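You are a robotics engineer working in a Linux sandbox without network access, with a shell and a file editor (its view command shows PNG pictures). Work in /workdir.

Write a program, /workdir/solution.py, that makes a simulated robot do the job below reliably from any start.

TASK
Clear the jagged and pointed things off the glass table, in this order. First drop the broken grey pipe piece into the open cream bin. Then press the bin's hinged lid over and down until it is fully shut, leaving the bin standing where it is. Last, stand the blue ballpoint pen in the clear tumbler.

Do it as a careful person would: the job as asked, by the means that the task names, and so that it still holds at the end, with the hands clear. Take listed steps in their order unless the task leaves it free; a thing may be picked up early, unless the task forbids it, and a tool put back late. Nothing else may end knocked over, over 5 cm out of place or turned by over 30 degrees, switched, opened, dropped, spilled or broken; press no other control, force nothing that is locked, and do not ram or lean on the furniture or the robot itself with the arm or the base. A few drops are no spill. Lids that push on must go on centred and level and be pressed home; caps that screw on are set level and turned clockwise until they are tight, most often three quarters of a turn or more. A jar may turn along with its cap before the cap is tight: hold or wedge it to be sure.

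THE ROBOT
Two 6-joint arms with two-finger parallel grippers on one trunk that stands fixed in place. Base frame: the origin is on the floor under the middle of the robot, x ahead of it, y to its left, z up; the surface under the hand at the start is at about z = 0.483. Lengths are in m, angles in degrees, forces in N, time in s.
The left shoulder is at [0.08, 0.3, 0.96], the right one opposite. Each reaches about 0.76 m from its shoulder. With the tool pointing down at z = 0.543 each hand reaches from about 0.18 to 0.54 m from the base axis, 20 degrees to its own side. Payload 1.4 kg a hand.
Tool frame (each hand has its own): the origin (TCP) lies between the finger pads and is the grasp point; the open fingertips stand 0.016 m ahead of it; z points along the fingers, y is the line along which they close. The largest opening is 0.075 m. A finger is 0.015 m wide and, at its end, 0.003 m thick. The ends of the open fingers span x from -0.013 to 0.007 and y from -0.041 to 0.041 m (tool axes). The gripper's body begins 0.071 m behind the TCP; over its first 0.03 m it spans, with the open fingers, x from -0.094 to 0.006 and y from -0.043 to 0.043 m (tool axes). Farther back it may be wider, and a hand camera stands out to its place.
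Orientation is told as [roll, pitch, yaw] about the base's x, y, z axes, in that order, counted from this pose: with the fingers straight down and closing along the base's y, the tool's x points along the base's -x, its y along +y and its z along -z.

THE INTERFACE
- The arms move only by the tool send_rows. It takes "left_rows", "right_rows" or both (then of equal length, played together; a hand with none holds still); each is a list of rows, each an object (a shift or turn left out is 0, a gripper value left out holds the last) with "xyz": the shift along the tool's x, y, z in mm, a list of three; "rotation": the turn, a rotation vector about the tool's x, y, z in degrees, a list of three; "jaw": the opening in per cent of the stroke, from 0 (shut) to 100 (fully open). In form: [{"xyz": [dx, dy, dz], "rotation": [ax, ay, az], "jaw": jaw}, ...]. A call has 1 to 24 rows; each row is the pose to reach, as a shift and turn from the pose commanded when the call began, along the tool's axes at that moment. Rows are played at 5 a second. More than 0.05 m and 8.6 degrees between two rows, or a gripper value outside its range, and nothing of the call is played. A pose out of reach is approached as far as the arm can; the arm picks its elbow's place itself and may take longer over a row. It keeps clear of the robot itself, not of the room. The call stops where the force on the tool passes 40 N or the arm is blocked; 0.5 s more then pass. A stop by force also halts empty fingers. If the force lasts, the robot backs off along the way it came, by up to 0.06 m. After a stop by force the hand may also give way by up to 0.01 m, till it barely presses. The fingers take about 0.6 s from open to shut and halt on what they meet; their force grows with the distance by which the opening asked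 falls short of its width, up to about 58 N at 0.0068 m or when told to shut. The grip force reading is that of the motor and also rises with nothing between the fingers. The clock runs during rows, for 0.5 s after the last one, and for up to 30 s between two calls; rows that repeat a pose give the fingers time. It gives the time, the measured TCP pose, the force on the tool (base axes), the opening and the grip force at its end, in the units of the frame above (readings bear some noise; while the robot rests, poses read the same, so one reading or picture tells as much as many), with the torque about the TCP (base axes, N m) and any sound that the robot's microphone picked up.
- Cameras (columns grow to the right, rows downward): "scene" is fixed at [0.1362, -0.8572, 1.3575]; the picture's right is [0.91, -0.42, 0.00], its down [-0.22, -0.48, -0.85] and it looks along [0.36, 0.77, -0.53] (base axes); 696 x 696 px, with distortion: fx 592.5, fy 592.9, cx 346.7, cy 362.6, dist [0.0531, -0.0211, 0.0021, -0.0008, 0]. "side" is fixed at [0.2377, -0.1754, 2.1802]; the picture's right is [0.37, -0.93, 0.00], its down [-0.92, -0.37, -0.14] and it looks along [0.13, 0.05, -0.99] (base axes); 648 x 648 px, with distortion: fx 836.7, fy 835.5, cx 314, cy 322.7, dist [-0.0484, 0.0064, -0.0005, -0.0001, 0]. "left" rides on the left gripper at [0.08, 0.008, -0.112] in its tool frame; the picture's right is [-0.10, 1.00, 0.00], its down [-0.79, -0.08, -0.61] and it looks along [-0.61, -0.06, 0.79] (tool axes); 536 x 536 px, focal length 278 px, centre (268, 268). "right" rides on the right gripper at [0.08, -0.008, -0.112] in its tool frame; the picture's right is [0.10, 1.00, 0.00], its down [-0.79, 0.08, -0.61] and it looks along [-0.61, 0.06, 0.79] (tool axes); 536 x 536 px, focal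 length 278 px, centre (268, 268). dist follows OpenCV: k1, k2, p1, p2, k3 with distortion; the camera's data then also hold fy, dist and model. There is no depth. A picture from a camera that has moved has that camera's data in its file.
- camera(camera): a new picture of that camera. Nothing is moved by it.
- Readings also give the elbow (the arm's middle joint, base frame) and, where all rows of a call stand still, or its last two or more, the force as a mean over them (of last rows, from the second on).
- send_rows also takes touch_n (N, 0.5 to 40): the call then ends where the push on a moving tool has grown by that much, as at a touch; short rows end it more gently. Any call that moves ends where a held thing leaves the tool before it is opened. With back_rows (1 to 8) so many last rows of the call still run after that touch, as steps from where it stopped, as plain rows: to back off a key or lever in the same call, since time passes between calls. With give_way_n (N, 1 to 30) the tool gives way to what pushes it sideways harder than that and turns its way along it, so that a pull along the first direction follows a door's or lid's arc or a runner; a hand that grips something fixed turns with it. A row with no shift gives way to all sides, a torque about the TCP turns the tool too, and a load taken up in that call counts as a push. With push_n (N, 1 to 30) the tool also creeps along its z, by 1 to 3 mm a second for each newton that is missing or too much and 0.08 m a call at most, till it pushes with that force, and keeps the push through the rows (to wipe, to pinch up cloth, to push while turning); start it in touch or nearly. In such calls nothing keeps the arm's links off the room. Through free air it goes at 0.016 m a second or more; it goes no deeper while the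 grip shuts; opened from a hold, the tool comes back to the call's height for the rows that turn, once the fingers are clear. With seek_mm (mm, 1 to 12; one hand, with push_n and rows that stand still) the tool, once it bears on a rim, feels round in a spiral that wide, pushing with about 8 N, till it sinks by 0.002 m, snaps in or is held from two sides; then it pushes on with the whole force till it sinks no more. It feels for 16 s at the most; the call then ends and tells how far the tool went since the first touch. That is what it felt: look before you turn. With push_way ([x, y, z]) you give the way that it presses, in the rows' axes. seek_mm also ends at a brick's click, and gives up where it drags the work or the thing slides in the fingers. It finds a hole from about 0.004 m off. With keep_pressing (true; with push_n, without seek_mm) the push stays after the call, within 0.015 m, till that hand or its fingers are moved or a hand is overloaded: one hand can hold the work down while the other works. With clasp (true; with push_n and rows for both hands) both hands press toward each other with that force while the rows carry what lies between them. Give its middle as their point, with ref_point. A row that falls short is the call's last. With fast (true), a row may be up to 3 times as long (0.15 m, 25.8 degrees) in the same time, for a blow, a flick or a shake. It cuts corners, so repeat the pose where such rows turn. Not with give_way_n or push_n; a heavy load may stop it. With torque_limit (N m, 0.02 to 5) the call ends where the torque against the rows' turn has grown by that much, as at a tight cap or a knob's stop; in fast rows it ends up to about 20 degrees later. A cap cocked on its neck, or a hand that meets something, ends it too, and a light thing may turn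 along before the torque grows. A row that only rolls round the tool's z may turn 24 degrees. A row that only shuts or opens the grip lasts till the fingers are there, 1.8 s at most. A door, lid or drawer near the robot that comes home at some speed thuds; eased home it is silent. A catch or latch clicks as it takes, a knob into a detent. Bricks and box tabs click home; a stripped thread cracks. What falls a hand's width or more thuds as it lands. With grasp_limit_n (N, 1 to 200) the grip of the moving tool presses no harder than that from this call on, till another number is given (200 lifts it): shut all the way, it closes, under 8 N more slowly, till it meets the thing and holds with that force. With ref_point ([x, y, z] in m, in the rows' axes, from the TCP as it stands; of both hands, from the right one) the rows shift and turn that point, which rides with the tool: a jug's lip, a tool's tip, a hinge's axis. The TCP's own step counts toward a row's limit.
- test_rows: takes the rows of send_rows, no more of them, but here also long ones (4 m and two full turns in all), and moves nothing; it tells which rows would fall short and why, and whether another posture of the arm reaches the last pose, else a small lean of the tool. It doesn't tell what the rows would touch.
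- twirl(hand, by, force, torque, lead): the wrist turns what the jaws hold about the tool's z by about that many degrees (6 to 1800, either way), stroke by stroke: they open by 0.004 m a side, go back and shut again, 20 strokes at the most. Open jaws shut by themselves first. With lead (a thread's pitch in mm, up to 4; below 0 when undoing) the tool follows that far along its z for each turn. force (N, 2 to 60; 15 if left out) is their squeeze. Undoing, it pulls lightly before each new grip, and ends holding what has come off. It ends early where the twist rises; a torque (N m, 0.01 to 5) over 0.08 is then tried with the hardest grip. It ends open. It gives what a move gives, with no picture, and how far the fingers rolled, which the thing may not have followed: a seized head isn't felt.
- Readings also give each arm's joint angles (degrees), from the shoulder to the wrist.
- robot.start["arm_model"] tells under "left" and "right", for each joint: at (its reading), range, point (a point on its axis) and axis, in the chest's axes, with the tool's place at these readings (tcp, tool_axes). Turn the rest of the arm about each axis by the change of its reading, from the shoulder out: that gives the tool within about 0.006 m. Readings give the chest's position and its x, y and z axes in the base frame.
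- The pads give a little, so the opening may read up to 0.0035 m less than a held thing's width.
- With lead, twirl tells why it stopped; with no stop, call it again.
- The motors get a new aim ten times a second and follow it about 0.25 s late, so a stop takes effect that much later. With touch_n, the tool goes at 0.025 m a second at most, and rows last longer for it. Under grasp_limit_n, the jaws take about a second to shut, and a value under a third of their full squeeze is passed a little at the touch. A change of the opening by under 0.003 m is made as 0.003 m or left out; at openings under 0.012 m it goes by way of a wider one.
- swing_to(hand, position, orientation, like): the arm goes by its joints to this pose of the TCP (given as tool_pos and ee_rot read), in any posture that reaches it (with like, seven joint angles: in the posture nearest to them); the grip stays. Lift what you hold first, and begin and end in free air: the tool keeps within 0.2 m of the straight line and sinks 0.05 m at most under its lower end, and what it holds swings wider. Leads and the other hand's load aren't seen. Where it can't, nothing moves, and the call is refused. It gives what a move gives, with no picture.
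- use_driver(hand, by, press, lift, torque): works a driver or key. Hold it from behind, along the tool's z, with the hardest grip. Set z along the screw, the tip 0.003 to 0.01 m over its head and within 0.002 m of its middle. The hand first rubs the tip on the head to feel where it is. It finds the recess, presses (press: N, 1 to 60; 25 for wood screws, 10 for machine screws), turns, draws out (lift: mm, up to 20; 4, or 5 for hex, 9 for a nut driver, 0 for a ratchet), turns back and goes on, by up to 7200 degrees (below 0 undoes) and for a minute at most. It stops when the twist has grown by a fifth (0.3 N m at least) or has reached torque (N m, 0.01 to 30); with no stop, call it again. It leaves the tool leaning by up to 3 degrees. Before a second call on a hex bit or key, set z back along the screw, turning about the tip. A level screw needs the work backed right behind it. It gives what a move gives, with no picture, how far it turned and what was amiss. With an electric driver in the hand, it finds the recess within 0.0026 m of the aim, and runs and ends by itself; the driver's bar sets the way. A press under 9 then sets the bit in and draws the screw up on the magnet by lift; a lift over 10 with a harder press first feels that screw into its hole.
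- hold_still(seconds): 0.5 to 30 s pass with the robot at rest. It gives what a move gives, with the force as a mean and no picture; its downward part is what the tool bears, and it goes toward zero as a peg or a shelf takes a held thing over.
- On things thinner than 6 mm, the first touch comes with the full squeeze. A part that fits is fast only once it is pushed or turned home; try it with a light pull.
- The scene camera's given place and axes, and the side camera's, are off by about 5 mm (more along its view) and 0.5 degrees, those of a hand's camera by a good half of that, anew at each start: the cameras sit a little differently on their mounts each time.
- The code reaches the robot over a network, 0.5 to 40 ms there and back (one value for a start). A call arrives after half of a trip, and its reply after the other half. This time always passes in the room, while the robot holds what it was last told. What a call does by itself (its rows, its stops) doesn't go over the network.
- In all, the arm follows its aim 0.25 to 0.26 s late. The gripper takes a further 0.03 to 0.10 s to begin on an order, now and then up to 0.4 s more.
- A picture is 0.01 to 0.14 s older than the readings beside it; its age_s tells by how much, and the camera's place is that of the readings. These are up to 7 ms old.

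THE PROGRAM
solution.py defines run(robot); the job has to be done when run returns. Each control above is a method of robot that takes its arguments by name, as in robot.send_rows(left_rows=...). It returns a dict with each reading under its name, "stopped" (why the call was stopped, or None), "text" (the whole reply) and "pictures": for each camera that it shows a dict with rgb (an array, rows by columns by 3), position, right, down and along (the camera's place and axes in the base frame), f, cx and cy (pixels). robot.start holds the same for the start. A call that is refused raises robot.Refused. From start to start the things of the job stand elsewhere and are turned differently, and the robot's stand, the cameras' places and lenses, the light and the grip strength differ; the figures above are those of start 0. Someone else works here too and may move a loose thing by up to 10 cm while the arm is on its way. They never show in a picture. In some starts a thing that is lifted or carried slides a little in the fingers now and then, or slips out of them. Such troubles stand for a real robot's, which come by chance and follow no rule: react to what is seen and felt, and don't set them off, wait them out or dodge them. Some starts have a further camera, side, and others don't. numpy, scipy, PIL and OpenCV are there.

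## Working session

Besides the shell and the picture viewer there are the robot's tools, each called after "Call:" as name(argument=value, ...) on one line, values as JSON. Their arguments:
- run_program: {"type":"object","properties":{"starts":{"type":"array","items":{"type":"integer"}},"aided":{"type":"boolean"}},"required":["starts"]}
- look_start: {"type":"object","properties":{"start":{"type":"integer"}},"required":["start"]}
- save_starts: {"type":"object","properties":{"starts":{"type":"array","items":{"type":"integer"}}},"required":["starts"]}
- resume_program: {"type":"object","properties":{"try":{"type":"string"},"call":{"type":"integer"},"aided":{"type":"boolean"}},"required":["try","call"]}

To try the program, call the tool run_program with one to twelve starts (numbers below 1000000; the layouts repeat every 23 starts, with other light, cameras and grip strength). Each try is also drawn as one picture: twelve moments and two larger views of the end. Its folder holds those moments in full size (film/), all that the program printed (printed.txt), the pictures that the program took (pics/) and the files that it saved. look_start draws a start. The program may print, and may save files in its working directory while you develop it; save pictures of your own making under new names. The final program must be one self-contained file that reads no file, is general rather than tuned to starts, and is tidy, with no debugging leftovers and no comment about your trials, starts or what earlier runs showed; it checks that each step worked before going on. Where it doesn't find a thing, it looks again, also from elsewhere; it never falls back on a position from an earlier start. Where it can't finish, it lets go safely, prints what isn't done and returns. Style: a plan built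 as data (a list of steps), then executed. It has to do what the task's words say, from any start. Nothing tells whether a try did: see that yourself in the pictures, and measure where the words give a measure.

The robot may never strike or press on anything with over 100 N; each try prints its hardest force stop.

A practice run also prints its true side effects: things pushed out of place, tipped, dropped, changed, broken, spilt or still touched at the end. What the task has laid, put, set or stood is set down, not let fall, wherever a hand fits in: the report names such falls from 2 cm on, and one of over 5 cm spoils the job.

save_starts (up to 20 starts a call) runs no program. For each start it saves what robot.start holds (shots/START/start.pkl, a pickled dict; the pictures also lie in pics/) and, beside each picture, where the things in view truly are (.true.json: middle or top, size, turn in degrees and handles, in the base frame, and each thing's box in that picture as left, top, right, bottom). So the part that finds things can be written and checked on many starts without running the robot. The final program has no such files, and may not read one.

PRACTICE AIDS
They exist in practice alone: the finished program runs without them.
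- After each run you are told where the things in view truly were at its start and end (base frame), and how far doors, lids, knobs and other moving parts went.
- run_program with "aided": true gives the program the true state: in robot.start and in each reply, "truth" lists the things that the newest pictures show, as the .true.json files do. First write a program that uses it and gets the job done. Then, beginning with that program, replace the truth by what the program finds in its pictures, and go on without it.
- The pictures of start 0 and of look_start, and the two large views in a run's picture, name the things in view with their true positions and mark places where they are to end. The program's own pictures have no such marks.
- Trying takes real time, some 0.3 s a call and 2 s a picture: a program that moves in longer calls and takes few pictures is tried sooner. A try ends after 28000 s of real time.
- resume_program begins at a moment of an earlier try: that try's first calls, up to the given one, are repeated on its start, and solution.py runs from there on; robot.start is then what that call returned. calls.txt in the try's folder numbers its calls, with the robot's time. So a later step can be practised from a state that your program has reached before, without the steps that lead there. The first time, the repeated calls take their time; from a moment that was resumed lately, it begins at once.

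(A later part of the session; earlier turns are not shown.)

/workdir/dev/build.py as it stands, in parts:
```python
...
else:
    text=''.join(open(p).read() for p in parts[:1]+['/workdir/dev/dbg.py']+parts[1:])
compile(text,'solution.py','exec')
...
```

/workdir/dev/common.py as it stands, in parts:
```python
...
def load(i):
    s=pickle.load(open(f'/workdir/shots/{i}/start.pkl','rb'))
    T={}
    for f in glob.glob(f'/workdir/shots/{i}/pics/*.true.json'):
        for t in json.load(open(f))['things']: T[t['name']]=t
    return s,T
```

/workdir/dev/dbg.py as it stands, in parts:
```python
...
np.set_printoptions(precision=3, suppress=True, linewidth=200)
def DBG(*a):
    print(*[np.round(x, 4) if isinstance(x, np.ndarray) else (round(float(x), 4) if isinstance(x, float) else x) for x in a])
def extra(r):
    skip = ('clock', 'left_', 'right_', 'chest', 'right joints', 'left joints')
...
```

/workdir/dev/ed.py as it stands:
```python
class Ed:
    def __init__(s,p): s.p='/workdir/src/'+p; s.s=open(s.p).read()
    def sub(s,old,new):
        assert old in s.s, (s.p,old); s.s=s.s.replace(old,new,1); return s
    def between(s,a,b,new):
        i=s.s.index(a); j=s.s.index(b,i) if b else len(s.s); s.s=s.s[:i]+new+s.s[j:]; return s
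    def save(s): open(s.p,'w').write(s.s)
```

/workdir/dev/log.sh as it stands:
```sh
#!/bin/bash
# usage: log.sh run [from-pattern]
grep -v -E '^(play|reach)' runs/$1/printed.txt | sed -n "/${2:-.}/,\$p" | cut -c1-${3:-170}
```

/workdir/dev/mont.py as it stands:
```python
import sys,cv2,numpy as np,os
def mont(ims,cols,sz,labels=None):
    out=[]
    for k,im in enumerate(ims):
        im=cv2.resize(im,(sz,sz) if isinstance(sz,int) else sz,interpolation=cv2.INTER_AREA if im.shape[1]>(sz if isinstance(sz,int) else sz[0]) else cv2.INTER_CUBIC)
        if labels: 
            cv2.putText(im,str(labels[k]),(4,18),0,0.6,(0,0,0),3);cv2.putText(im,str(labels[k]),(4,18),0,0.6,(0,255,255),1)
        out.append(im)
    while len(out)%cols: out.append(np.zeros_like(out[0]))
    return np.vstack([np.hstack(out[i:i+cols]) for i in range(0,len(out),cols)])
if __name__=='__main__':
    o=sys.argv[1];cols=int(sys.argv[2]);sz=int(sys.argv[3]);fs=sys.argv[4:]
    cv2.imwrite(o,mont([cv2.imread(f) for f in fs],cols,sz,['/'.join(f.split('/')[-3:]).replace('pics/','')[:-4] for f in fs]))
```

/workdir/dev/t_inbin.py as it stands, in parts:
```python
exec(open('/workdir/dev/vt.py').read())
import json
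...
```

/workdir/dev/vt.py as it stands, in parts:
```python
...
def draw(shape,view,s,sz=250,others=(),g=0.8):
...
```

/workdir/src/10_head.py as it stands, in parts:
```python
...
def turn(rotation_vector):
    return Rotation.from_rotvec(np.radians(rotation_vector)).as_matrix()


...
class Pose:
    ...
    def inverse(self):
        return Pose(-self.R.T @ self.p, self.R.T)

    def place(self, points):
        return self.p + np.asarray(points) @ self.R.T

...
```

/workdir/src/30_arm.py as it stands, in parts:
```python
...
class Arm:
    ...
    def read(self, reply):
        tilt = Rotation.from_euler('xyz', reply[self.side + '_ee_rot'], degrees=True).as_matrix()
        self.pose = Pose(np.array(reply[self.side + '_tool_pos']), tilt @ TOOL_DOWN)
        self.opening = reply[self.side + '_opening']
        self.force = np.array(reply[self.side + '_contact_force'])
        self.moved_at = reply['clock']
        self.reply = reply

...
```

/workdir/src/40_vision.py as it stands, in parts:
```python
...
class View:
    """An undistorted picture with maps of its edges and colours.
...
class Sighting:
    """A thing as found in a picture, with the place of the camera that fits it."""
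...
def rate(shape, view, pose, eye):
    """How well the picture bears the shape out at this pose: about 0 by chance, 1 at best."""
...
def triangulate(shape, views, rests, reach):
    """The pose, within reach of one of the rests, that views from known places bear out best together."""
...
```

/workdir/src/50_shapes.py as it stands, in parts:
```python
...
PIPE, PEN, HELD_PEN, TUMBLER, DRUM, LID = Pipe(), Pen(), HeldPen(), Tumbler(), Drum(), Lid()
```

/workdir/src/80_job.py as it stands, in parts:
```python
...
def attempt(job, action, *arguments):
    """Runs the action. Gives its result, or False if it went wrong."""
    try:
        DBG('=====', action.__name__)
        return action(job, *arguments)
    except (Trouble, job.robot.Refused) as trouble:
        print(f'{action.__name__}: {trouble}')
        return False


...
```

Call:
run_program(starts=[1,2,3], aided=true)

```text
start 1: the program ran to its end; ended at 243 s after 120 calls; force stops 0; side effects: none; picture: runs/013_start1/film.png
truly, at the start (base frame, m): broken pipe piece middle [0.314, -0.198, 0.51], turned 172.0 degrees; bin top [0.55, -0.23, 0.507], turned 180.0 degrees; pedal bin lid middle [0.55, -0.378, 0.957], turned to 94.0 degrees (shut 0.0, open 94.0); ballpoint pen middle [0.311, 0.13, 0.488], turned 172.0 degrees; tumbler top [0.259, 0.038, 0.495], turned 138.0 degrees; mobile phone middle [0.564, 0.383, 0.584], turned 160.0 degrees; pedal bin middle [0.55, -0.23, 0.656], turned 180.0 degrees
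truly, at the end (base frame, m): pedal bin lid middle [0.55, -0.229, 0.846], turned to -0.0 degrees (shut 0.0, open 94.0); ballpoint pen middle [0.257, 0.049, 0.551], turned -85.0 degrees; tumbler top [0.259, 0.038, 0.495], turned 138.0 degrees
truly, parts that move: pedal bin lid turns from 0 (shut) to 94 (open) degrees: 94 at the start, -0 to 94 on the way, -0 at the end; pedal turns from 0 (shut) to 6 (open) degrees: -0 at the start, -0 to -0 on the way, -0 at the end
 p [0.239 0.101 0.676] err [0.1 1.7 3.2] [-0.2  0.1 -0.2] F [-2.8 -2.2  3.7] o 0.0109 None ([], 220.1)
play right 1 p [0.238 0.099 0.669] err [0.4 2.3 2.9] [-0.1 -0.4 -0.1] F [-1.3 -0.8  4.5] o 0.0109 None ([], 220.9)
reach [0.6 1.2 1.3] [ 0.1 -0.6  0.1]
close tumbler [ 0.713  0.64   0.636 -0.049]
  moved [5.872 2.172 0.   ] bias [ -5.541  -1.634 -12.728] [ 1.754 -2.141 -0.24 ] ERR [ 11.  -0. -46.] yaw 0/138 tilt 0
  pen [0.613 0.62 ] [ 0.138 -0.461 -0.877] ERR [ 7. -4. -4.] yaw -73/-70 tilt 60
  swing -1.1077 bias [ 12.334 -30.973 -15.603]
best 0.0435 the pen cannot be brought into the tumbler
play right 4 p [0.241 0.089 0.625] err [1.6 3.6 3.2] [-0.2 -0.6 -0.1] F [-1.4 -2.   4.3] o 0.0109 None ([], 223.5)
reach [1.2 1.3 0.3] [-0.1 -0.2  0. ]
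close tumbler [ 0.672  0.593  0.473 -0.063]
  moved [6.081 2.1   0.   ] bias [ -5.66   -1.609 -13.099] [ 1.66  -2.195 -0.252] ERR [ 11.  -0. -46.] yaw -0/138 tilt 0
  pen [0.535 0.557] [ 0.156 -0.435 -0.887] ERR [ 9.  4. -0.] yaw -70/-71 tilt 60
  swing -0.9669 bias [ 15.687 -23.112  -9.469]
best 0.0442 the pen cannot be brought into the tumbler
play right 2 p [0.24  0.082 0.62 ] err [4.8 6.8 3.5] [ 0.3 -0.7 -0.2] F [0.1 1.9 2.3] o 0.0109 None ([], 225.7)
play right 1 p [0.235 0.077 0.618] err [-2.7 -2.9 -1.8] [-0.1 -0.3 -0. ] F [-0.6  0.4  1.4] o 0.0109 None ([], 226.4)
play right 1 p [0.235 0.078 0.618] err [-4.4 -3.6 -3. ] [-0.1 -0.2  0.2] F [ 1.7  1.8 -2.7] o 0.0109 None ([], 227.1)
reach [-2.1 -1.1 -1.5] [-0.1  0.1  0.3]
close tumbler [ 0.69   0.622 -0.058 -0.072]
  moved [5.995 2.887 0.   ] bias [ -5.582  -2.405 -12.683] [ 1.895 -2.18  -0.257] ERR [ 11.   1. -46.] yaw 0/138 tilt 0
play right 2 p [0.235 0.077 0.618] err [-4.2 -3.9 -3. ] [-0.1 -0.1  0.2] F [-0.9 -0.1  1.4] o 0.0348 None ([], 228.4)
play right 9 p [0.257 0.04  0.7  ] err [-5.6 -4.8 -7.4] [-0.7  0.   0.1] F [ 2.4  1.6 -2.9] o 0.0348 None ([], 230.8)
reach [-1.4 -1.  -4.4] [-0.6  0.2 -0.1]
===== pen_is_in_tumbler
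play right 24 p [ 0.288 -0.415  0.867] err [ 0.5 -0.4  3.8] [-0.3  0.5  0.7] F [ 6.7 -1.8 -1.3] o 0.0348 None ([], 236.6)
play right 5 p [ 0.221 -0.488  0.868] err [ 3.9 -0.7  3. ] [0.5 0.7 0.8] F [ 3.2 -3.4  0.1] o 0.0348 None ([], 238.2)
play left 18 p [0.218 0.488 0.864] err [ 0.4  0.  -1.3] [-0.4  0.2 -0.5] F [-0.9 -2.3 -0.7] o 0.075 None ([], 242.7)
leans [array([0.816, 0.74 , 0.646]), array([0.824, 0.772, 0.713])]
   [ 0.016 -0.574 -0.819] ERR [ 4. -8.  2.] yaw -88/-85 tilt 105
===== clear_hands
===== hands_are_clear
The job is done.

start 2: the program ran to its end; ended at 226 s after 115 calls; force stops 0; side effects: none; picture: runs/013_start2/film.png
truly, at the start (base frame, m): broken pipe piece middle [0.305, -0.275, 0.51], turned 132.0 degrees; pedal bin lid middle [0.531, -0.389, 0.957], turned to 94.0 degrees (shut 0.0, open 94.0); ballpoint pen middle [0.452, 0.112, 0.488], turned 96.0 degrees; tumbler top [0.248, 0.113, 0.495], turned 108.0 degrees; mobile phone middle [0.564, 0.383, 0.584], turned 160.0 degrees; pedal bin middle [0.542, -0.241, 0.656], turned 176.0 degrees; tumbler middle [0.248, 0.113, 0.529], turned 108.0 degrees
truly, at the end (base frame, m): pedal bin lid middle [0.542, -0.24, 0.846], turned to -0.0 degrees (shut 0.0, open 94.0); ballpoint pen middle [0.247, 0.124, 0.551], turned -76.0 degrees; tumbler top [0.248, 0.113, 0.495], turned 108.0 degrees
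truly, parts that move: pedal bin lid turns from 0 (shut) to 94 (open) degrees: 94 at the start, -0 to 94 on the way, -0 at the end; pedal turns from 0 (shut) to 6 (open) degrees: -0 at the start, -0 to -0 on the way, -0 at the end
70
  swing 9.616 bias [  1.288   6.737 -13.867]
best 0.0473 the pen cannot be brought into the tumbler
play right 7 p [0.241 0.133 0.675] err [6.1 0.9 9.9] [-0.3  0.  -0.1] F [-0.4 -1.7  4.1] o 0.0112 None ([], 203.2)
play right 1 p [0.242 0.134 0.669] err [1.3 2.  1.2] [ 0.  -0.3 -0. ] F [-0.3 -2.1  4.3] o 0.0112 None ([], 203.9)
play right 1 p [0.241 0.132 0.664] err [ 1.1  1.2 -0.7] [ 0.1 -0.3 -0.2] F [-0.5 -0.5  1.7] o 0.0112 None ([], 204.7)
reach [ 0.1 -0.3 -1.3] [ 0.1 -0.1 -0.2]
close tumbler [ 0.694  0.636 -0.072 -0.115]
  moved [-1.266  3.69   0.   ] bias [-0.539 -3.011 -2.595] [0.875 1.596 0.115] ERR [ -1.   7. -46.] yaw -0/108 tilt 0
  pen [0.505 0.602] [ 0.129 -0.195 -0.972] ERR [ 2.  4. -4.] yaw -57/-76 tilt 71
  swing -10.0574 bias [  5.287   2.085 -10.021]
best 0.0551 the pen cannot be brought into the tumbler
play right 4 p [0.24  0.12  0.628] err [-0.2  1.9 -0.8] [-0.5  0.1 -0.2] F [-0.8 -0.6  2.9] o 0.0112 None ([], 207.3)
reach [-1.3  0.6 -0.1] [-0.5  0.4  0. ]
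close tumbler [ 0.661 -0.032 -0.054 -0.072]
  moved [-0.993  3.442  0.   ] bias [-0.669 -2.804 -2.13 ] [0.836 1.511 0.103] ERR [ -1.   6. -46.] yaw -0/108 tilt 0
  pen [0.499 0.585] [ 0.121 -0.19  -0.974] ERR [ 2.  4. -5.] yaw -57/-77 tilt 71
  swing -0.8997 bias [  4.511   2.125 -10.579]
best 0.0554 the pen cannot be brought into the tumbler
play right 1 p [0.243 0.119 0.628] err [ 1.1  2.2 -1.5] [-0.4 -0.  -0.1] F [-0.8  0.2  1.7] o 0.0112 None ([], 209.2)
reach [ 1.3  0.3 -0.7] [ 0.1 -0.1  0.1]
close tumbler [ 0.677  0.642 -0.035 -0.077]
  moved [-0.643  3.32   0.   ] bias [-0.937 -2.692 -1.381] [0.927 1.376 0.088] ERR [ -1.   6. -46.] yaw 0/108 tilt 0
play right 2 p [0.244 0.12  0.629] err [ 1.8  3.2 -0.2] [ 0.2 -0.3 -0.3] F [0.6 0.9 1.9] o 0.0353 None ([], 210.6)
play right 8 p [0.251 0.071 0.702] err [-0.9  0.8 -6.4] [-0.2 -0.1 -0.5] F [ 0.   1.5 -4.3] o 0.0353 None ([], 212.7)
reach [-2.7 -2.4 -6.2] [-0.4  0.2 -0.2]
===== pen_is_in_tumbler
play right 24 p [ 0.457 -0.328  0.91 ] err [-1.   1.1 -3. ] [ 0.1 -0.4  0.8] F [-6.7  1.1 -0.8] o 0.0353 None ([], 218.7)
play right 11 p [ 0.222 -0.487  0.864] err [ 4.4  0.1 -1.7] [-0.5 -0.8  0.6] F [ 1.6 -0.9  1.1] o 0.0353 None ([], 221.4)
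play left 17 p [0.219 0.486 0.865] err [ 1.5 -1.5 -0.2] [-0.4  0.2 -0.5] F [2.3 3.9 0.4] o 0.0749 None ([], 225.4)
leans [array([0.508, 0.494, 0.461]), array([0.765, 0.685, 0.673])]
   [ 0.148 -0.598 -0.788] ERR [2. 1. 1.] yaw -76/-76 tilt 52
===== clear_hands
===== hands_are_clear
The job is done.

start 3: the program ran to its end; ended at 203 s after 109 calls; force stops 0; side effects: none; picture: runs/013_start3/film.png
truly, at the start (base frame, m): broken pipe piece middle [0.25, -0.162, 0.51], turned 98.0 degrees; bin top [0.55, -0.23, 0.507], turned 180.0 degrees; pedal bin lid middle [0.55, -0.378, 0.957], turned to 94.0 degrees (shut 0.0, open 94.0); ballpoint pen middle [0.406, 0.035, 0.488], turned 59.0 degrees; tumbler top [0.279, -0.003, 0.495], turned -18.0 degrees; mobile phone middle [0.564, 0.383, 0.584], turned 160.0 degrees; pedal bin middle [0.55, -0.23, 0.656], turned 180.0 degrees
truly, at the end (base frame, m): pedal bin lid middle [0.55, -0.229, 0.846], turned to -0.0 degrees (shut 0.0, open 94.0); ballpoint pen middle [0.288, -0.025, 0.558], turned -78.0 degrees; tumbler top [0.279, -0.003, 0.495], turned -18.0 degrees
truly, parts that move: pedal bin lid turns from 0 (shut) to 94 (open) degrees: 94 at the start, -0 to 94 on the way, -0 at the end; pedal turns from 0 (shut) to 6 (open) degrees: -0 at the start, -0 to -0 on the way, -0 at the end
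 0.025 -0.231  0.973] ERR [ 0. -0. -2.] yaw -84/-81 tilt 78
  swing -2.0009 bias [-2.739  0.314  2.653]
best 0.0514 the pen cannot be brought into the tumbler
play left 7 p [ 0.292 -0.009  0.655] err [-0.2 -1.6  2.9] [0.5 0.5 0.3] F [-0.8  0.6  4.6] o 0.0071 None ([], 179.9)
play left 1 p [ 0.293 -0.009  0.652] err [ 1.7 -3.1  4.1] [ 0.2 -0.2  0.3] F [-1.9  0.3  2. ] o 0.0071 None ([], 180.8)
play left 1 p [ 0.291 -0.008  0.65 ] err [ 1.3 -3.5  4.3] [ 0.1 -0.4  0.2] F [ 0.2 -0.1  3.1] o 0.0071 None ([], 181.5)
reach [ 0.  -0.8  0.6] [-0.2 -0.3 -0.1]
close tumbler [ 0.723  0.704 -0.019 -0.038]
  moved [-10.528  -7.048   0.   ] bias [ 8.826  5.494 -7.771] [-2.153  2.815 -0.179] ERR [ -9.  -3. -46.] yaw -0/-18 tilt 0
  pen [0.596 0.319] [-0.011 -0.323  0.946] ERR [ 1. -1. -0.] yaw -92/-84 tilt 78
play left 4 p [ 0.29  -0.004  0.61 ] err [ 1.4 -3.   4.9] [ 0.3 -0.2  0.2] F [-0.7  0.   3.6] o 0.0071 None ([], 183.9)
reach [0.1 0.5 0.6] [ 0.2  0.2 -0. ]
close tumbler [ 0.701  0.649  0.039 -0.001]
  moved [-10.067  -5.556   0.   ] bias [ 8.327  4.015 -7.634] [-1.915  2.751 -0.187] ERR [ -9.  -1. -46.] yaw -0/-18 tilt 0
  pen [0.596 0.351] [-0.002 -0.33   0.944] ERR [-1.  3. -3.] yaw -90/-82 tilt 77
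play left 1 p [ 0.29  -0.004  0.608] err [ 1.4 -2.8  3.2] [ 0.3 -0.1  0.3] F [-0.3  0.8  2.5] o 0.0071 None ([], 185.8)
reach [-0.   0.3 -1.6] [-0.1  0.1  0.2]
close tumbler [0.717 0.706 0.059 0.005]
  moved [-10.162  -5.138   0.   ] bias [ 8.407  3.655 -7.948] [-1.807  2.803 -0.192] ERR [ -9.  -1. -46.] yaw -0/-18 tilt 0
play left 2 p [ 0.29  -0.004  0.608] err [ 1.8 -3.   3.8] [-0.1 -0.4  0.2] F [-0.4 -0.1  1.9] o 0.0353 None ([], 187.1)
play left 8 p [0.294 0.041 0.685] err [ 0.3 -3.3 -1.1] [ 0.1 -0.   0.1] F [-0.1 -2.  -3.5] o 0.0353 None ([], 189.2)
reach [-1.4 -0.3 -4.9] [ 0.2  0.4 -0.1]
===== pen_is_in_tumbler
play left 24 p [0.282 0.472 0.839] err [ 0.6 -3.1 -0.6] [-0.4 -0.1 -0.4] F [ 3.2  1.9 -1.4] o 0.0353 None ([], 195.0)
play left 3 p [0.218 0.483 0.863] err [ 0.4 -4.9 -2.7] [-0.7 -0.1 -0.4] F [-0.2 -1.  -3. ] o 0.0353 None ([], 196.1)
play right 24 p [ 0.272 -0.433  0.857] err [ 1.5  3.3 -3. ] [ 0.2 -0.  -0.3] F [ 0.9  0.  -2.5] o 0.075 None ([], 201.9)
play right 3 p [ 0.218 -0.484  0.863] err [ 0.2  3.8 -2.5] [ 0.4 -0.   0. ] F [ 2.4 -1.7 -1.7] o 0.075 None ([], 203.0)
leans [array([0.906, 0.905, 0.89 ]), array([0.743, 0.696, 0.548])]
   [ 0.048 -0.518  0.854] ERR [-4.  2. -0.] yaw -85/-78 tilt 64
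===== clear_hands
===== hands_are_clear
The job is done.
```

```bash
cd /workdir; for r in 013_start1 013_start2 013_start3; do echo == $r; dev/log.sh $r . 150 | grep -E '^(  pen|  swing|post|insertion|[a-z_]+: |grasp)'; done; python - <<'E'
s=open('/workdir/dev/dbg.py').read()
s=s.replace("""def DBG(*a):
    print(*[np.round(x, 4) if isinstance(x, np.ndarray) else (round(float(x), 4) if isinstance(x, float) else x) for x in a])""","""def DBG(*a):
    with open('log.txt', 'a') as f:
        print(*[np.round(x, 4) if isinstance(x, np.ndarray) else (round(float(x), 4) if isinstance(x, float) else x) for x in a], file=f)""")
open('/workdir/dev/dbg.py','w').write(s)
exec(open('/workdir/dev/ed.py').read())
Ed('80_job.py').sub("""        print(f'{action.__name__}: {trouble}')
""","""        print(f'{action.__name__}: {trouble}')
        DBG('TROUBLE', action.__name__, trouble)
""").save()
s=open('/workdir/dev/vt.py').read()
open('/workdir/dev/vt.py','w').write(s+"def DBG(*a): pass\n")
E
sed -i 's/printed.txt/log.txt/' dev/log.sh; rm -f dev/m?.jpg; python dev/mont.py dev/m1.jpg 4 400 runs/013_start1/fit{13,14}.jpg runs/013_start2/fit{10,11}.jpg runs/013_start3/fit{10,11,19,21}.jpg; ls runs/013_start1/{fit,held}* runs/013_start3/{fit,held}*| sed 's/.*\///' | tr '\n' ' '
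```

```text
== 013_start1
grasp right [0.032 0.071 0.003] 0.04 [ 0.056  0.419 -0.906] [[ 10.882  83.354 113.434 -25.195  23.63  -69.759]]
grasp left [-0.048  0.     0.013] 0.03 [-0.138  0.021 -0.99 ] [[-27.46   93.768  52.614  41.191  -2.585 -18.74 ]]
take_pen: the pen is no longer where it was seen
grasp right [-0.046  0.002  0.013] 0.03 [ 0.05   0.166 -0.985] [[ 39.969 101.667  30.419  39.544   5.492  56.959]]
insertion [[ 45.879  50.688 118.381 -39.475  52.188 -33.161]
post [-0.523 -0.837 -0.159] 0.2497
post [-0.681 -0.108 -0.725] 0.1701
  pen [0.51  0.738] [ 0.029 -0.398 -0.917] ERR [ 2. -8. -7.] yaw -86/-91 tilt 64
  swing -0.5197 bias [  7.17  -29.977 -22.244]
  pen [0.547 0.34 ] [ 0.13  -0.377 -0.917] ERR [-1. -6. -8.] yaw -71/-86 tilt 65
stand_pen: the pen is not seen over the tumbler
insertion [[ 47.812  48.327 105.958  -2.664  55.943 -56.893]
post [-0.294 -0.941 -0.165] 0.2485
post [-0.531 -0.416 -0.739] 0.1687
  pen [0.556 0.718] [ 0.165 -0.498 -0.852] ERR [ 7.  0. -5.] yaw -72/-71 tilt 60
  swing 1.9143 bias [ 10.527 -24.388 -17.337]
  pen [0.544 0.745] [ 0.166 -0.461 -0.872] ERR [ 4. -8. -5.] yaw -70/-72 tilt 60
  swing -1.8519 bias [ 10.657 -34.654 -19.211]
  pen [0.613 0.62 ] [ 0.138 -0.461 -0.877] ERR [ 7. -4. -4.] yaw -73/-70 tilt 60
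  swing -1.1077 bias [ 12.334 -30.973 -15.603]
  pen [0.535 0.557] [ 0.156 -0.435 -0.887] ERR [ 9.  4. -0.] yaw -70/-71 tilt 60
  swing -0.9669 bias [ 15.687 -23.112  -9.469]
== 013_start2
grasp right [0.005 0.014 0.013] 0.075 [ 0.414 -0.069 -0.908] [[ 21.256  83.73  112.587 -37.996 -12.377 -26.251]]
grasp right [-0.05   0.004  0.012] 0.03 [ 0.299  0.307 -0.903] [[ 46.145 101.709  33.398  19.488  -0.166 -52.513]]
take_pen: the pen is not between the fingers
grasp right [-0.048  0.003  0.012] 0.03 [ 0.214  0.198 -0.957] [[ 36.904 104.812  27.133  31.185   1.735 111.746]]
insertion [[ 54.6    52.794 107.719 -35.579  44.741 -26.181]
post [-0.259 -0.889 -0.377] 0.2374
post [-0.58  -0.287 -0.762] 0.2217
  pen [0.503 0.677] [ 0.125 -0.248 -0.961] ERR [-2.  8. -4.] yaw -63/-79 tilt 69
  swing -0.8964 bias [ 1.399  5.952 -9.54 ]
  pen [0.571 0.622] [ 0.155 -0.389 -0.908] ERR [ 1.  2. -5.] yaw -68/-76 tilt 70
  swing 9.616 bias [  1.288   6.737 -13.867]
  pen [0.505 0.602] [ 0.129 -0.195 -0.972] ERR [ 2.  4. -4.] yaw -57/-76 tilt 71
  swing -10.0574 bias [  5.287   2.085 -10.021]
  pen [0.499 0.585] [ 0.121 -0.19  -0.974] ERR [ 2.  4. -5.] yaw -57/-77 tilt 71
  swing -0.8997 bias [  4.511   2.125 -10.579]
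== 013_start3
grasp right [0.   0.01 0.  ] 0.075 [ 0.  0. -1.] [[29.743 82.183 93.734  4.083  0.    22.111]]
grasp left [0.042 0.    0.013] 0.03 [-0.072 -0.119 -0.99 ] [[-23.407  96.112  45.899  39.088  -7.925 -82.073]]
insertion [[-41.688  44.863 118.446 -20.086 -49.983  45.696]
post [-0.256  0.873 -0.416] 0.289
post [ 0.202  0.755 -0.624] 0.2773
  pen [0.253 0.636] [-0.162 -0.337  0.927] ERR [-3.  6. -6.] yaw -116/-109 tilt 69
stand_pen: the pen is not seen over the tumbler
insertion [[-36.034  50.016 123.042 -42.291 -53.296  28.776]
post [ 0.256  0.892 -0.373] 0.2361
post [-0.208  0.76  -0.616] 0.2787
  pen [0.513 0.429] [ 0.009 -0.242  0.97 ] ERR [ 1. 11. -9.] yaw -88/-83 tilt 79
  swing -0.9943 bias [-2.658 10.342 -4.024]
  pen [0.387 0.571] [ 0.025 -0.231  0.973] ERR [ 0. -0. -2.] yaw -84/-81 tilt 78
  swing -2.0009 bias [-2.739  0.314  2.653]
  pen [0.596 0.319] [-0.011 -0.323  0.946] ERR [ 1. -1. -0.] yaw -92/-84 tilt 78
  pen [0.596 0.351] [-0.002 -0.33   0.944] ERR [-1.  3. -3.] yaw -90/-82 tilt 77
fit01.jpg fit02.jpg fit03.jpg fit04.jpg fit05.jpg fit06.jpg fit07.jpg fit08.jpg fit09.jpg fit10.jpg fit12.jpg fit13.jpg fit14.jpg fit16.jpg fit17.jpg fit19.jpg fit20.jpg fit21.jpg fit23.jpg fit24.jpg fit25.jpg fit27.jpg fit28.jpg fit29.jpg fit31.jpg fit32.jpg fit33.jpg held11.pkl held15.pkl held18.pkl held22.pkl held26.pkl held30.pkl fit01.jpg fit02.jpg fit03.jpg fit04.jpg fit05.jpg fit06.jpg fit07.jpg fit08.jpg fit10.jpg fit11.jpg fit13.jpg fit14.jpg fit15.jpg fit17.jpg fit18.jpg fit19.jpg fit21.jpg fit23.jpg held09.pkl held12.pkl held16.pkl held20.pkl held22.pkl 
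```

```bash
cd /workdir; cat > dev/t_held.py <<'E'
exec(open('/workdir/dev/vt.py').read())
import glob
def load_held(f):
    d=pickle.load(open(f,'rb')); views=[]
    for v in d['views']:
        p,R=v['eye']
        w=View(dict(position=p,right=R[:,0],down=R[:,1],along=R[:,2],f=v['f'],cx=268,cy=268,rgb=v['rgb']),(0.001,0.2)); w.clear=v['clear']; views.append(w)
    return views,Pose(*d['held']),Pose(*d['tool']),d['truth']
if __name__=='__main__':
    ims=[]
    for f in sys.argv[1:]:
        views,held,tool,T=load_held(f)
        grip=np.array([held.inverse().p[0],0,0])
        def swung(angle):
            axes=turn([0,angle,0])@held.R
            return Pose(held.place(grip)-axes@grip,axes)
        t=time.time()
        pen=triangulate(HELD_PEN,views,[swung(a) for a in range(-42,43,6)],0.045)
        tp=T['ballpoint pen']; w=tool@pen
        print(f[5:],np.round([rate(HELD_PEN,v,pen,v.eye) for v in views],2),np.round(1000*(w.p-tp['centre'])),w.R[:,0],tp['yaw'],tp['tilt'],round(time.time()-t,1))
        ims.append(np.vstack([draw(PEN,v,Sighting(0,pen,v.eye),260) for v in views]))
    rows=[np.hstack(ims[i:i+6]+[ims[0]*0]*(6-len(ims[i:i+6]))) for i in range(0,len(ims),6)]
    cv2.imwrite('dev/m1.jpg',np.vstack(rows))
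E
rm -f dev/m?.jpg; python dev/t_held.py runs/013_start1/held{11,15,18,30}.pkl $(ls runs/013_start2/held* | head -3) runs/013_start3/held*.pkl
```

```text
013_start1/held11.pkl [0.51 0.74] [ 2. -8. -7.] [ 0.029 -0.398 -0.917] -91.0 64 1.2
013_start1/held15.pkl [0.55 0.34] [-1. -6. -8.] [ 0.13  -0.377 -0.917] -86.0 65 1.1
013_start1/held18.pkl [0.56 0.72] [ 7.  0. -5.] [ 0.165 -0.498 -0.852] -71.0 60 1.2
013_start1/held30.pkl [0.53 0.56] [ 9.  4. -0.] [ 0.156 -0.435 -0.887] -71.0 60 1.2
013_start2/held12.pkl [0.5  0.68] [-2.  8. -4.] [ 0.125 -0.248 -0.961] -79.0 69 1.2
013_start2/held16.pkl [0.57 0.62] [ 1.  2. -5.] [ 0.155 -0.389 -0.908] -76.0 70 1.2
013_start2/held20.pkl [0.5 0.6] [ 2.  4. -4.] [ 0.129 -0.195 -0.972] -76.0 71 1.0
013_start3/held09.pkl [0.25 0.64] [-3.  6. -6.] [-0.162 -0.337  0.927] -109.0 69 1.0
013_start3/held12.pkl [0.51 0.43] [ 1. 11. -9.] [ 0.009 -0.242  0.97 ] -83.0 79 1.1
013_start3/held16.pkl [0.39 0.57] [ 0. -0. -2.] [ 0.025 -0.231  0.973] -81.0 78 1.1
013_start3/held20.pkl [0.6  0.32] [ 1. -1. -0.] [-0.011 -0.323  0.946] -84.0 78 1.0
013_start3/held22.pkl [0.6  0.35] [-1.  3. -3.] [-0.002 -0.33   0.944] -82.0 77 1.0
```

View /workdir/dev/m1.jpg

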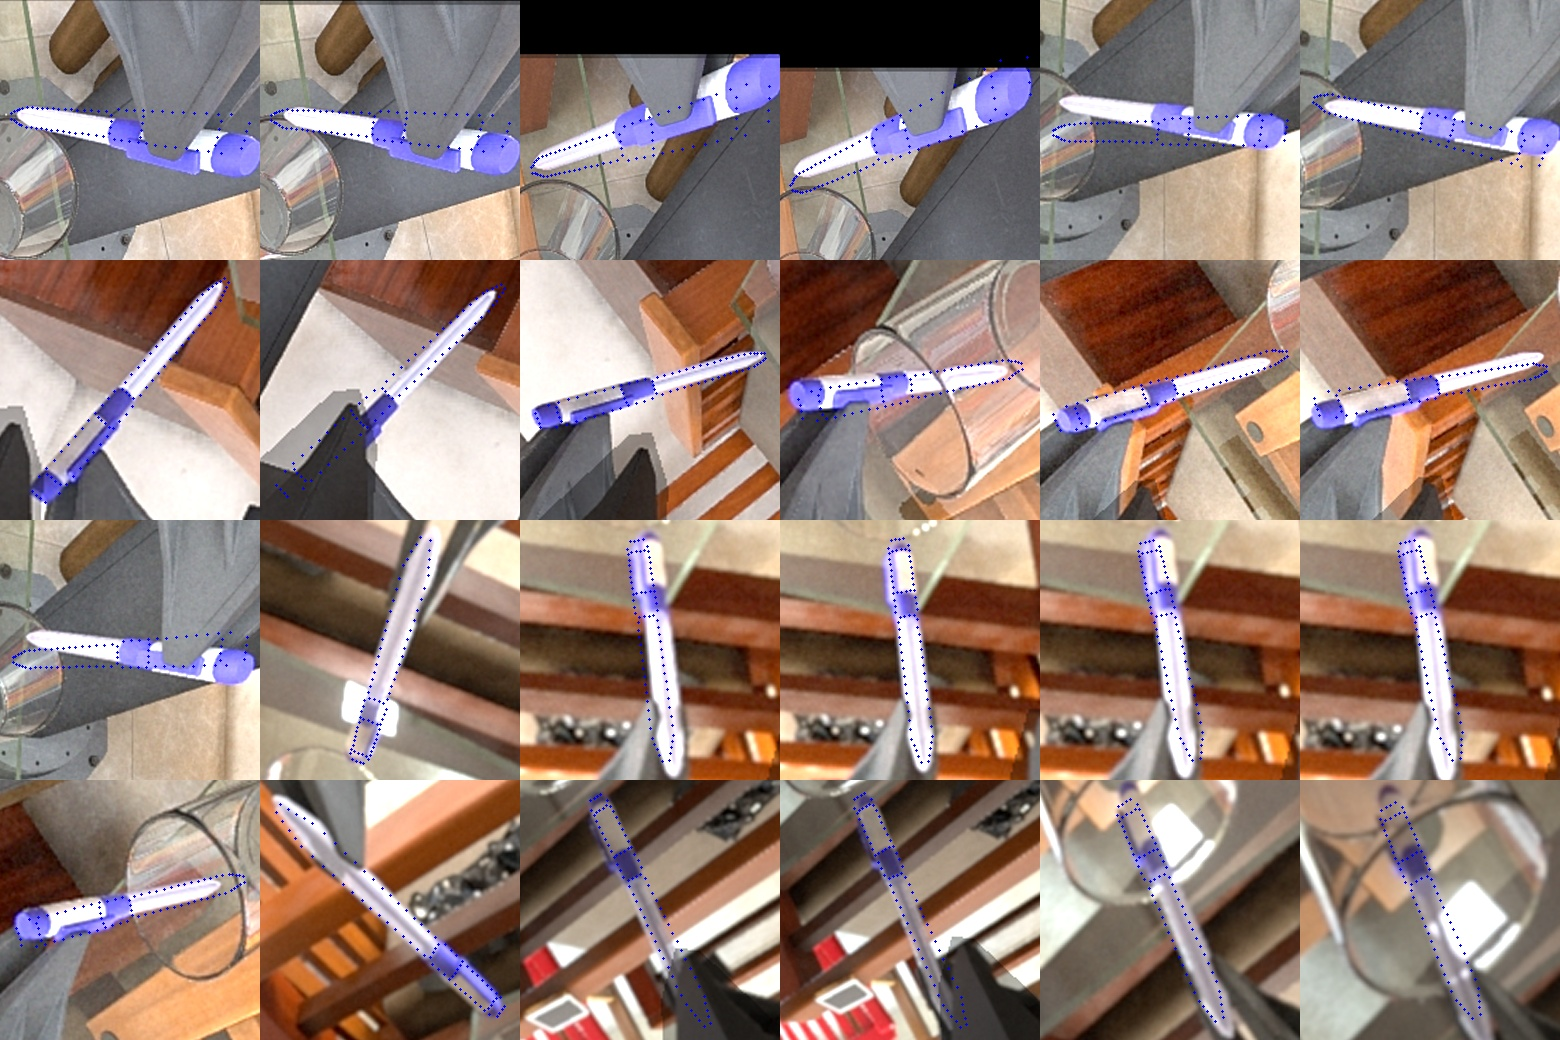

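```bash
cd /workdir; grep -n -B22 -A3 'not between' runs/013_start2/printed.txt | cut -c1-200
```

```text
69-grasp right [-0.05   0.004  0.012] 0.03 [ 0.299  0.307 -0.903] [[ 46.145 101.709  33.398  19.488  -0.166 -52.513]]
70-play right 2 p [ 0.22  -0.485  0.873] err [-0.5  1.2 -0.4] [ 0.2  0.3 -0. ] F [ 0.   0.3 -0.6] o 0.0299 None ([], 110.5)
71-play right 24 p [0.486 0.021 1.018] err [-2.2 -3.  -1.2] [-0.1  0.6 -0.4] F [-6.4 -4.9 -2. ] o 0.0299 None ([], 116.4)
72-play right 18 p [0.423 0.033 0.593] err [-3.7  2.2  2.8] [ 0.8  0.  -0.1] F [-3.  -3.5  3.7] o 0.0299 None ([], 120.5)
73-close pen [0.906 0.714 0.415 0.341]
74-  moved [-11.446   4.423  -0.   ] bias [11.037 -5.653 -3.232] [-0.749 -0.086 -0.04 ] ERR [-8.  4. -0.] yaw 98/96 tilt 7
75-play right 3 p [0.432 0.044 0.568] err [0.7 1.  4.9] [ 0.7 -0.6 -0.8] F [-4.2 -5.   5.7] o 0.0299 None ([], 121.9)
76-play right 1 p [0.429 0.046 0.567] err [1.2 2.  5.6] [ 0.3 -0.5 -0.6] F [-2.2 -3.   3.6] o 0.0299 None ([], 122.7)
77-reach [1.4 0.7 1.1] [-0.4 -0.1  0.1]
78-close pen [0.907 0.65  0.622 0.443]
79-  moved [-9.73   3.815 -0.   ] bias [10.211 -5.764 -3.312] [-0.924 -0.327 -0.277] ERR [-6.  3. -0.] yaw 98/96 tilt 7
80-play right 3 p [0.436 0.054 0.538] err [1.  0.8 4.4] [ 0.2 -0.9 -0.3] F [-5.9 -6.4  6.7] o 0.0299 None ([], 124.1)
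81-reach [-0.2 -1.1 -1.2] [-0.1 -0.4  0.3]
82-close pen [0.901 0.731 0.434 0.332]
83-  moved [-7.883  1.263 -0.   ] bias [ 8.097 -4.006 -3.194] [-1.37  -0.272 -0.116] ERR [-4.  1. -0.] yaw 98/96 tilt 7
84-play right 3 p [0.444 0.064 0.517] err [-0.4  3.4  5.5] [ 0.2 -0.8  0.3] F [-4.9 -3.4  4.9] o 0.0299 None ([], 125.5)
85-play right 1 p [0.447 0.061 0.517] err [0.7 3.2 6.4] [ 0.2 -0.7  0.4] F [-1.9 -2.5  3.6] o 0.0299 None ([], 126.3)
86-reach [0.9 0.4 1.1] [-0.   0.1  0.3]
87-play right 3 p [0.451 0.066 0.505] err [1.  2.8 7.3] [-0.1 -0.5  0.4] F [-0.3 -0.2  1.2] o 0.0299 None ([], 127.5)
88-play right 8 p [0.451 0.066 0.504] err [0.9 2.8 6.5] [-0.8  0.2  0.4] F [-6.1 -6.  10.4] o 0.0302 None ([], 129.7)
89-snap right [('ballpo', [0.452, 0.112, 0.488], 96.0, 7)]
90-play right 2 p [0.457 0.072 0.505] err [6.8 9.1 7.9] [ 0.9 -1.4  0.2] F [-2.2 -0.9  4.2] o 0.0 None ([], 130.9)
91:take_pen: the pen is not between the fingers
92-===== recover
93-play right 2 p [0.46  0.073 0.506] err [2.6 1.  1.2] [ 1.3 -1.8  0.2] F [-1.9 -0.9  5. ] o 0.04 None ([], 132.2)
94-play right 9 p [0.413 0.019 0.57 ] err [-13.5 -12.  -20.1] [-0.4  0.8  0.8] F [ 3.2  3.5 -4.5] o 0.04 None ([], 134.6)
```

```bash
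cd /workdir; rm -f dev/m?.jpg; ls runs/013_start2/pics/*right.png | sed 's/.*\///' | tr '\n' ' '; grep -n -E 'camera' runs/013_start2/calls.txt | sed -n '18,30p' | tr '\n' ';'; python dev/mont.py dev/m1.jpg 3 536 $(ls runs/013_start2/pics/0[56]*right.png | tail -3)
```

```text
000_right.png 009_right.png 011_right.png 015_right.png 018_right.png 022_right.png 028_right.png 068_right.png 072_right.png 074_right.png 080_right.png 095_right.png 097_right.png 099_right.png 103_right.png 108_right.png 40:40 79.2 s camera;48:48 98.3 s camera;49:49 98.4 s camera;50:50 98.7 s camera;51:51 98.7 s camera;55:55 120.6 s camera;58:58 122.7 s camera;60:60 124.1 s camera;65:65 129.7 s camera;72:72 146.4 s camera;73:73 146.5 s camera;77:77 166.4 s camera;79:79 167.8 s camera;
```

View /workdir/dev/m1.jpg

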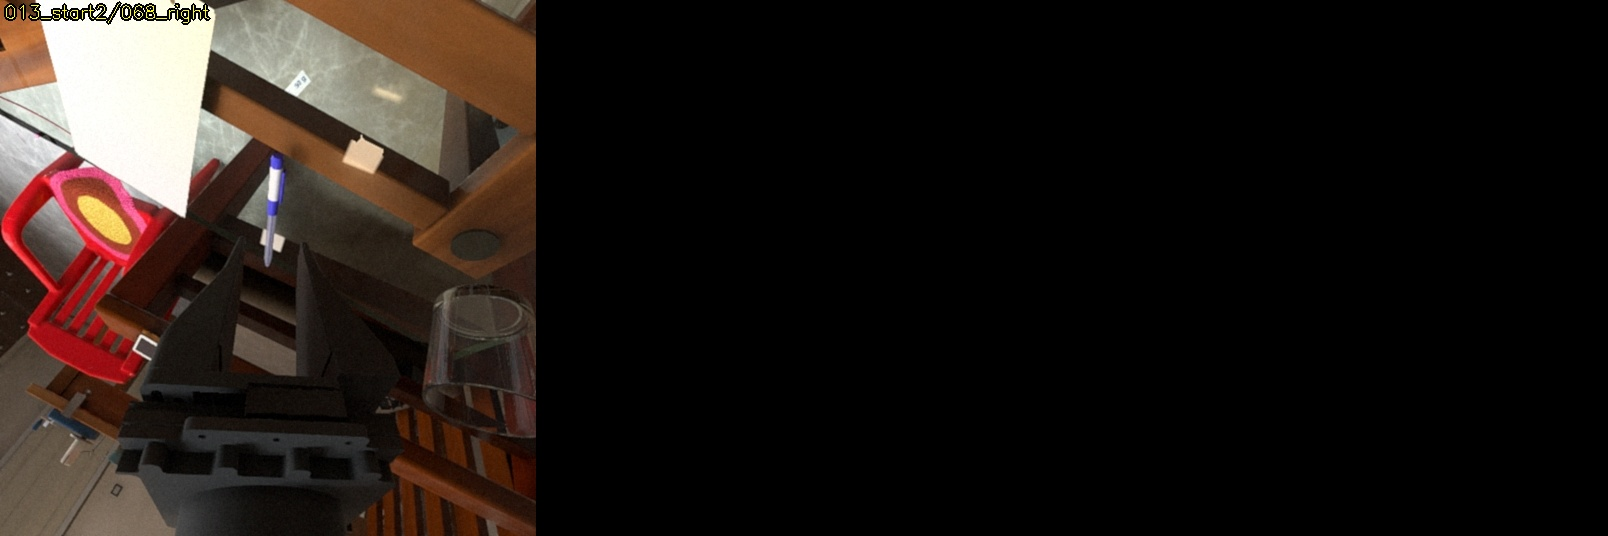

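```bash
cd /workdir; rm -f dev/m?.jpg; python - <<'E'
import cv2,numpy as np
ims=[]
for n in ('074','080','103'):
    im=cv2.imread(f'runs/013_start2/pics/{n}_right.png')[120:340,160:380].astype(float)
    im=(255*(im/255)**0.55).astype('uint8'); ims.append(cv2.resize(im,None,fx=2.2,fy=2.2,interpolation=cv2.INTER_CUBIC))
cv2.imwrite('dev/m1.jpg',np.hstack(ims))
E
sed -n '95,125p' runs/013_start2/printed.txt | grep -v '^play' | cut -c1-150 | head -12; grep -n -A4 'grasp right \[-0.048' runs/013_start2/printed.txt >/dev/null; awk '/grasp right \[-0.048/{f=1} f&&/^play right 8 /{print; getline; print; getline; print; exit}' runs/013_start2/printed.txt | cut -c1-170
```

```text
===== pen_is_in_tumbler
===== take_pen
find tumbler [0.248 0.116 0.483] ERR [ -0.   3. -12.] yaw -0/108 tilt None
find pen [0.462 0.113 0.488] ERR [ 4. -1. -0.] yaw 104/105 tilt 7
best 0.0689 no hand can get at the pen
grasp right [-0.048  0.003  0.012] 0.03 [ 0.214  0.198 -0.957] [[ 36.904 104.812  27.133  31.185   1.735 111.746]]
close pen [0.898 0.542 0.367 0.302]
  moved [-5.946  8.363 -0.   ] bias [ 4.211 -4.519 -4.108] [ 2.095  0.965 -0.141] ERR [-2.  7. -0.] yaw 105/105 tilt 7
reach [ 1.4 -2.1  0.3] [ 0.2 -0.4 -0.5]
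close pen [0.895 0.37  0.369 0.309]
  moved [-7.247 -1.209 -0.   ] bias [ 6.322 -0.072 -5.121] [-0.576  0.778 -0.072] ERR [-3. -2. -0.] yaw 106/105 tilt 7
reach [-0.6  1.9 -0.6] [-0.8 -0.2 -0.5]
play right 8 p [0.469 0.065 0.504] err [0.6 0.5 1.8] [-0.4  1.2  0.4] F [0.6 0.4 6. ] o 0.0302 None ([], 174.1)
snap right [('ballpo', [0.458, 0.114, 0.488], 105.0, 7)]
play right 2 p [0.475 0.069 0.505] err [6.  4.5 2.6] [ 1.  -0.4  0.3] F [-1.2 -1.9  4.6] o 0.0112 None ([], 175.3)
```

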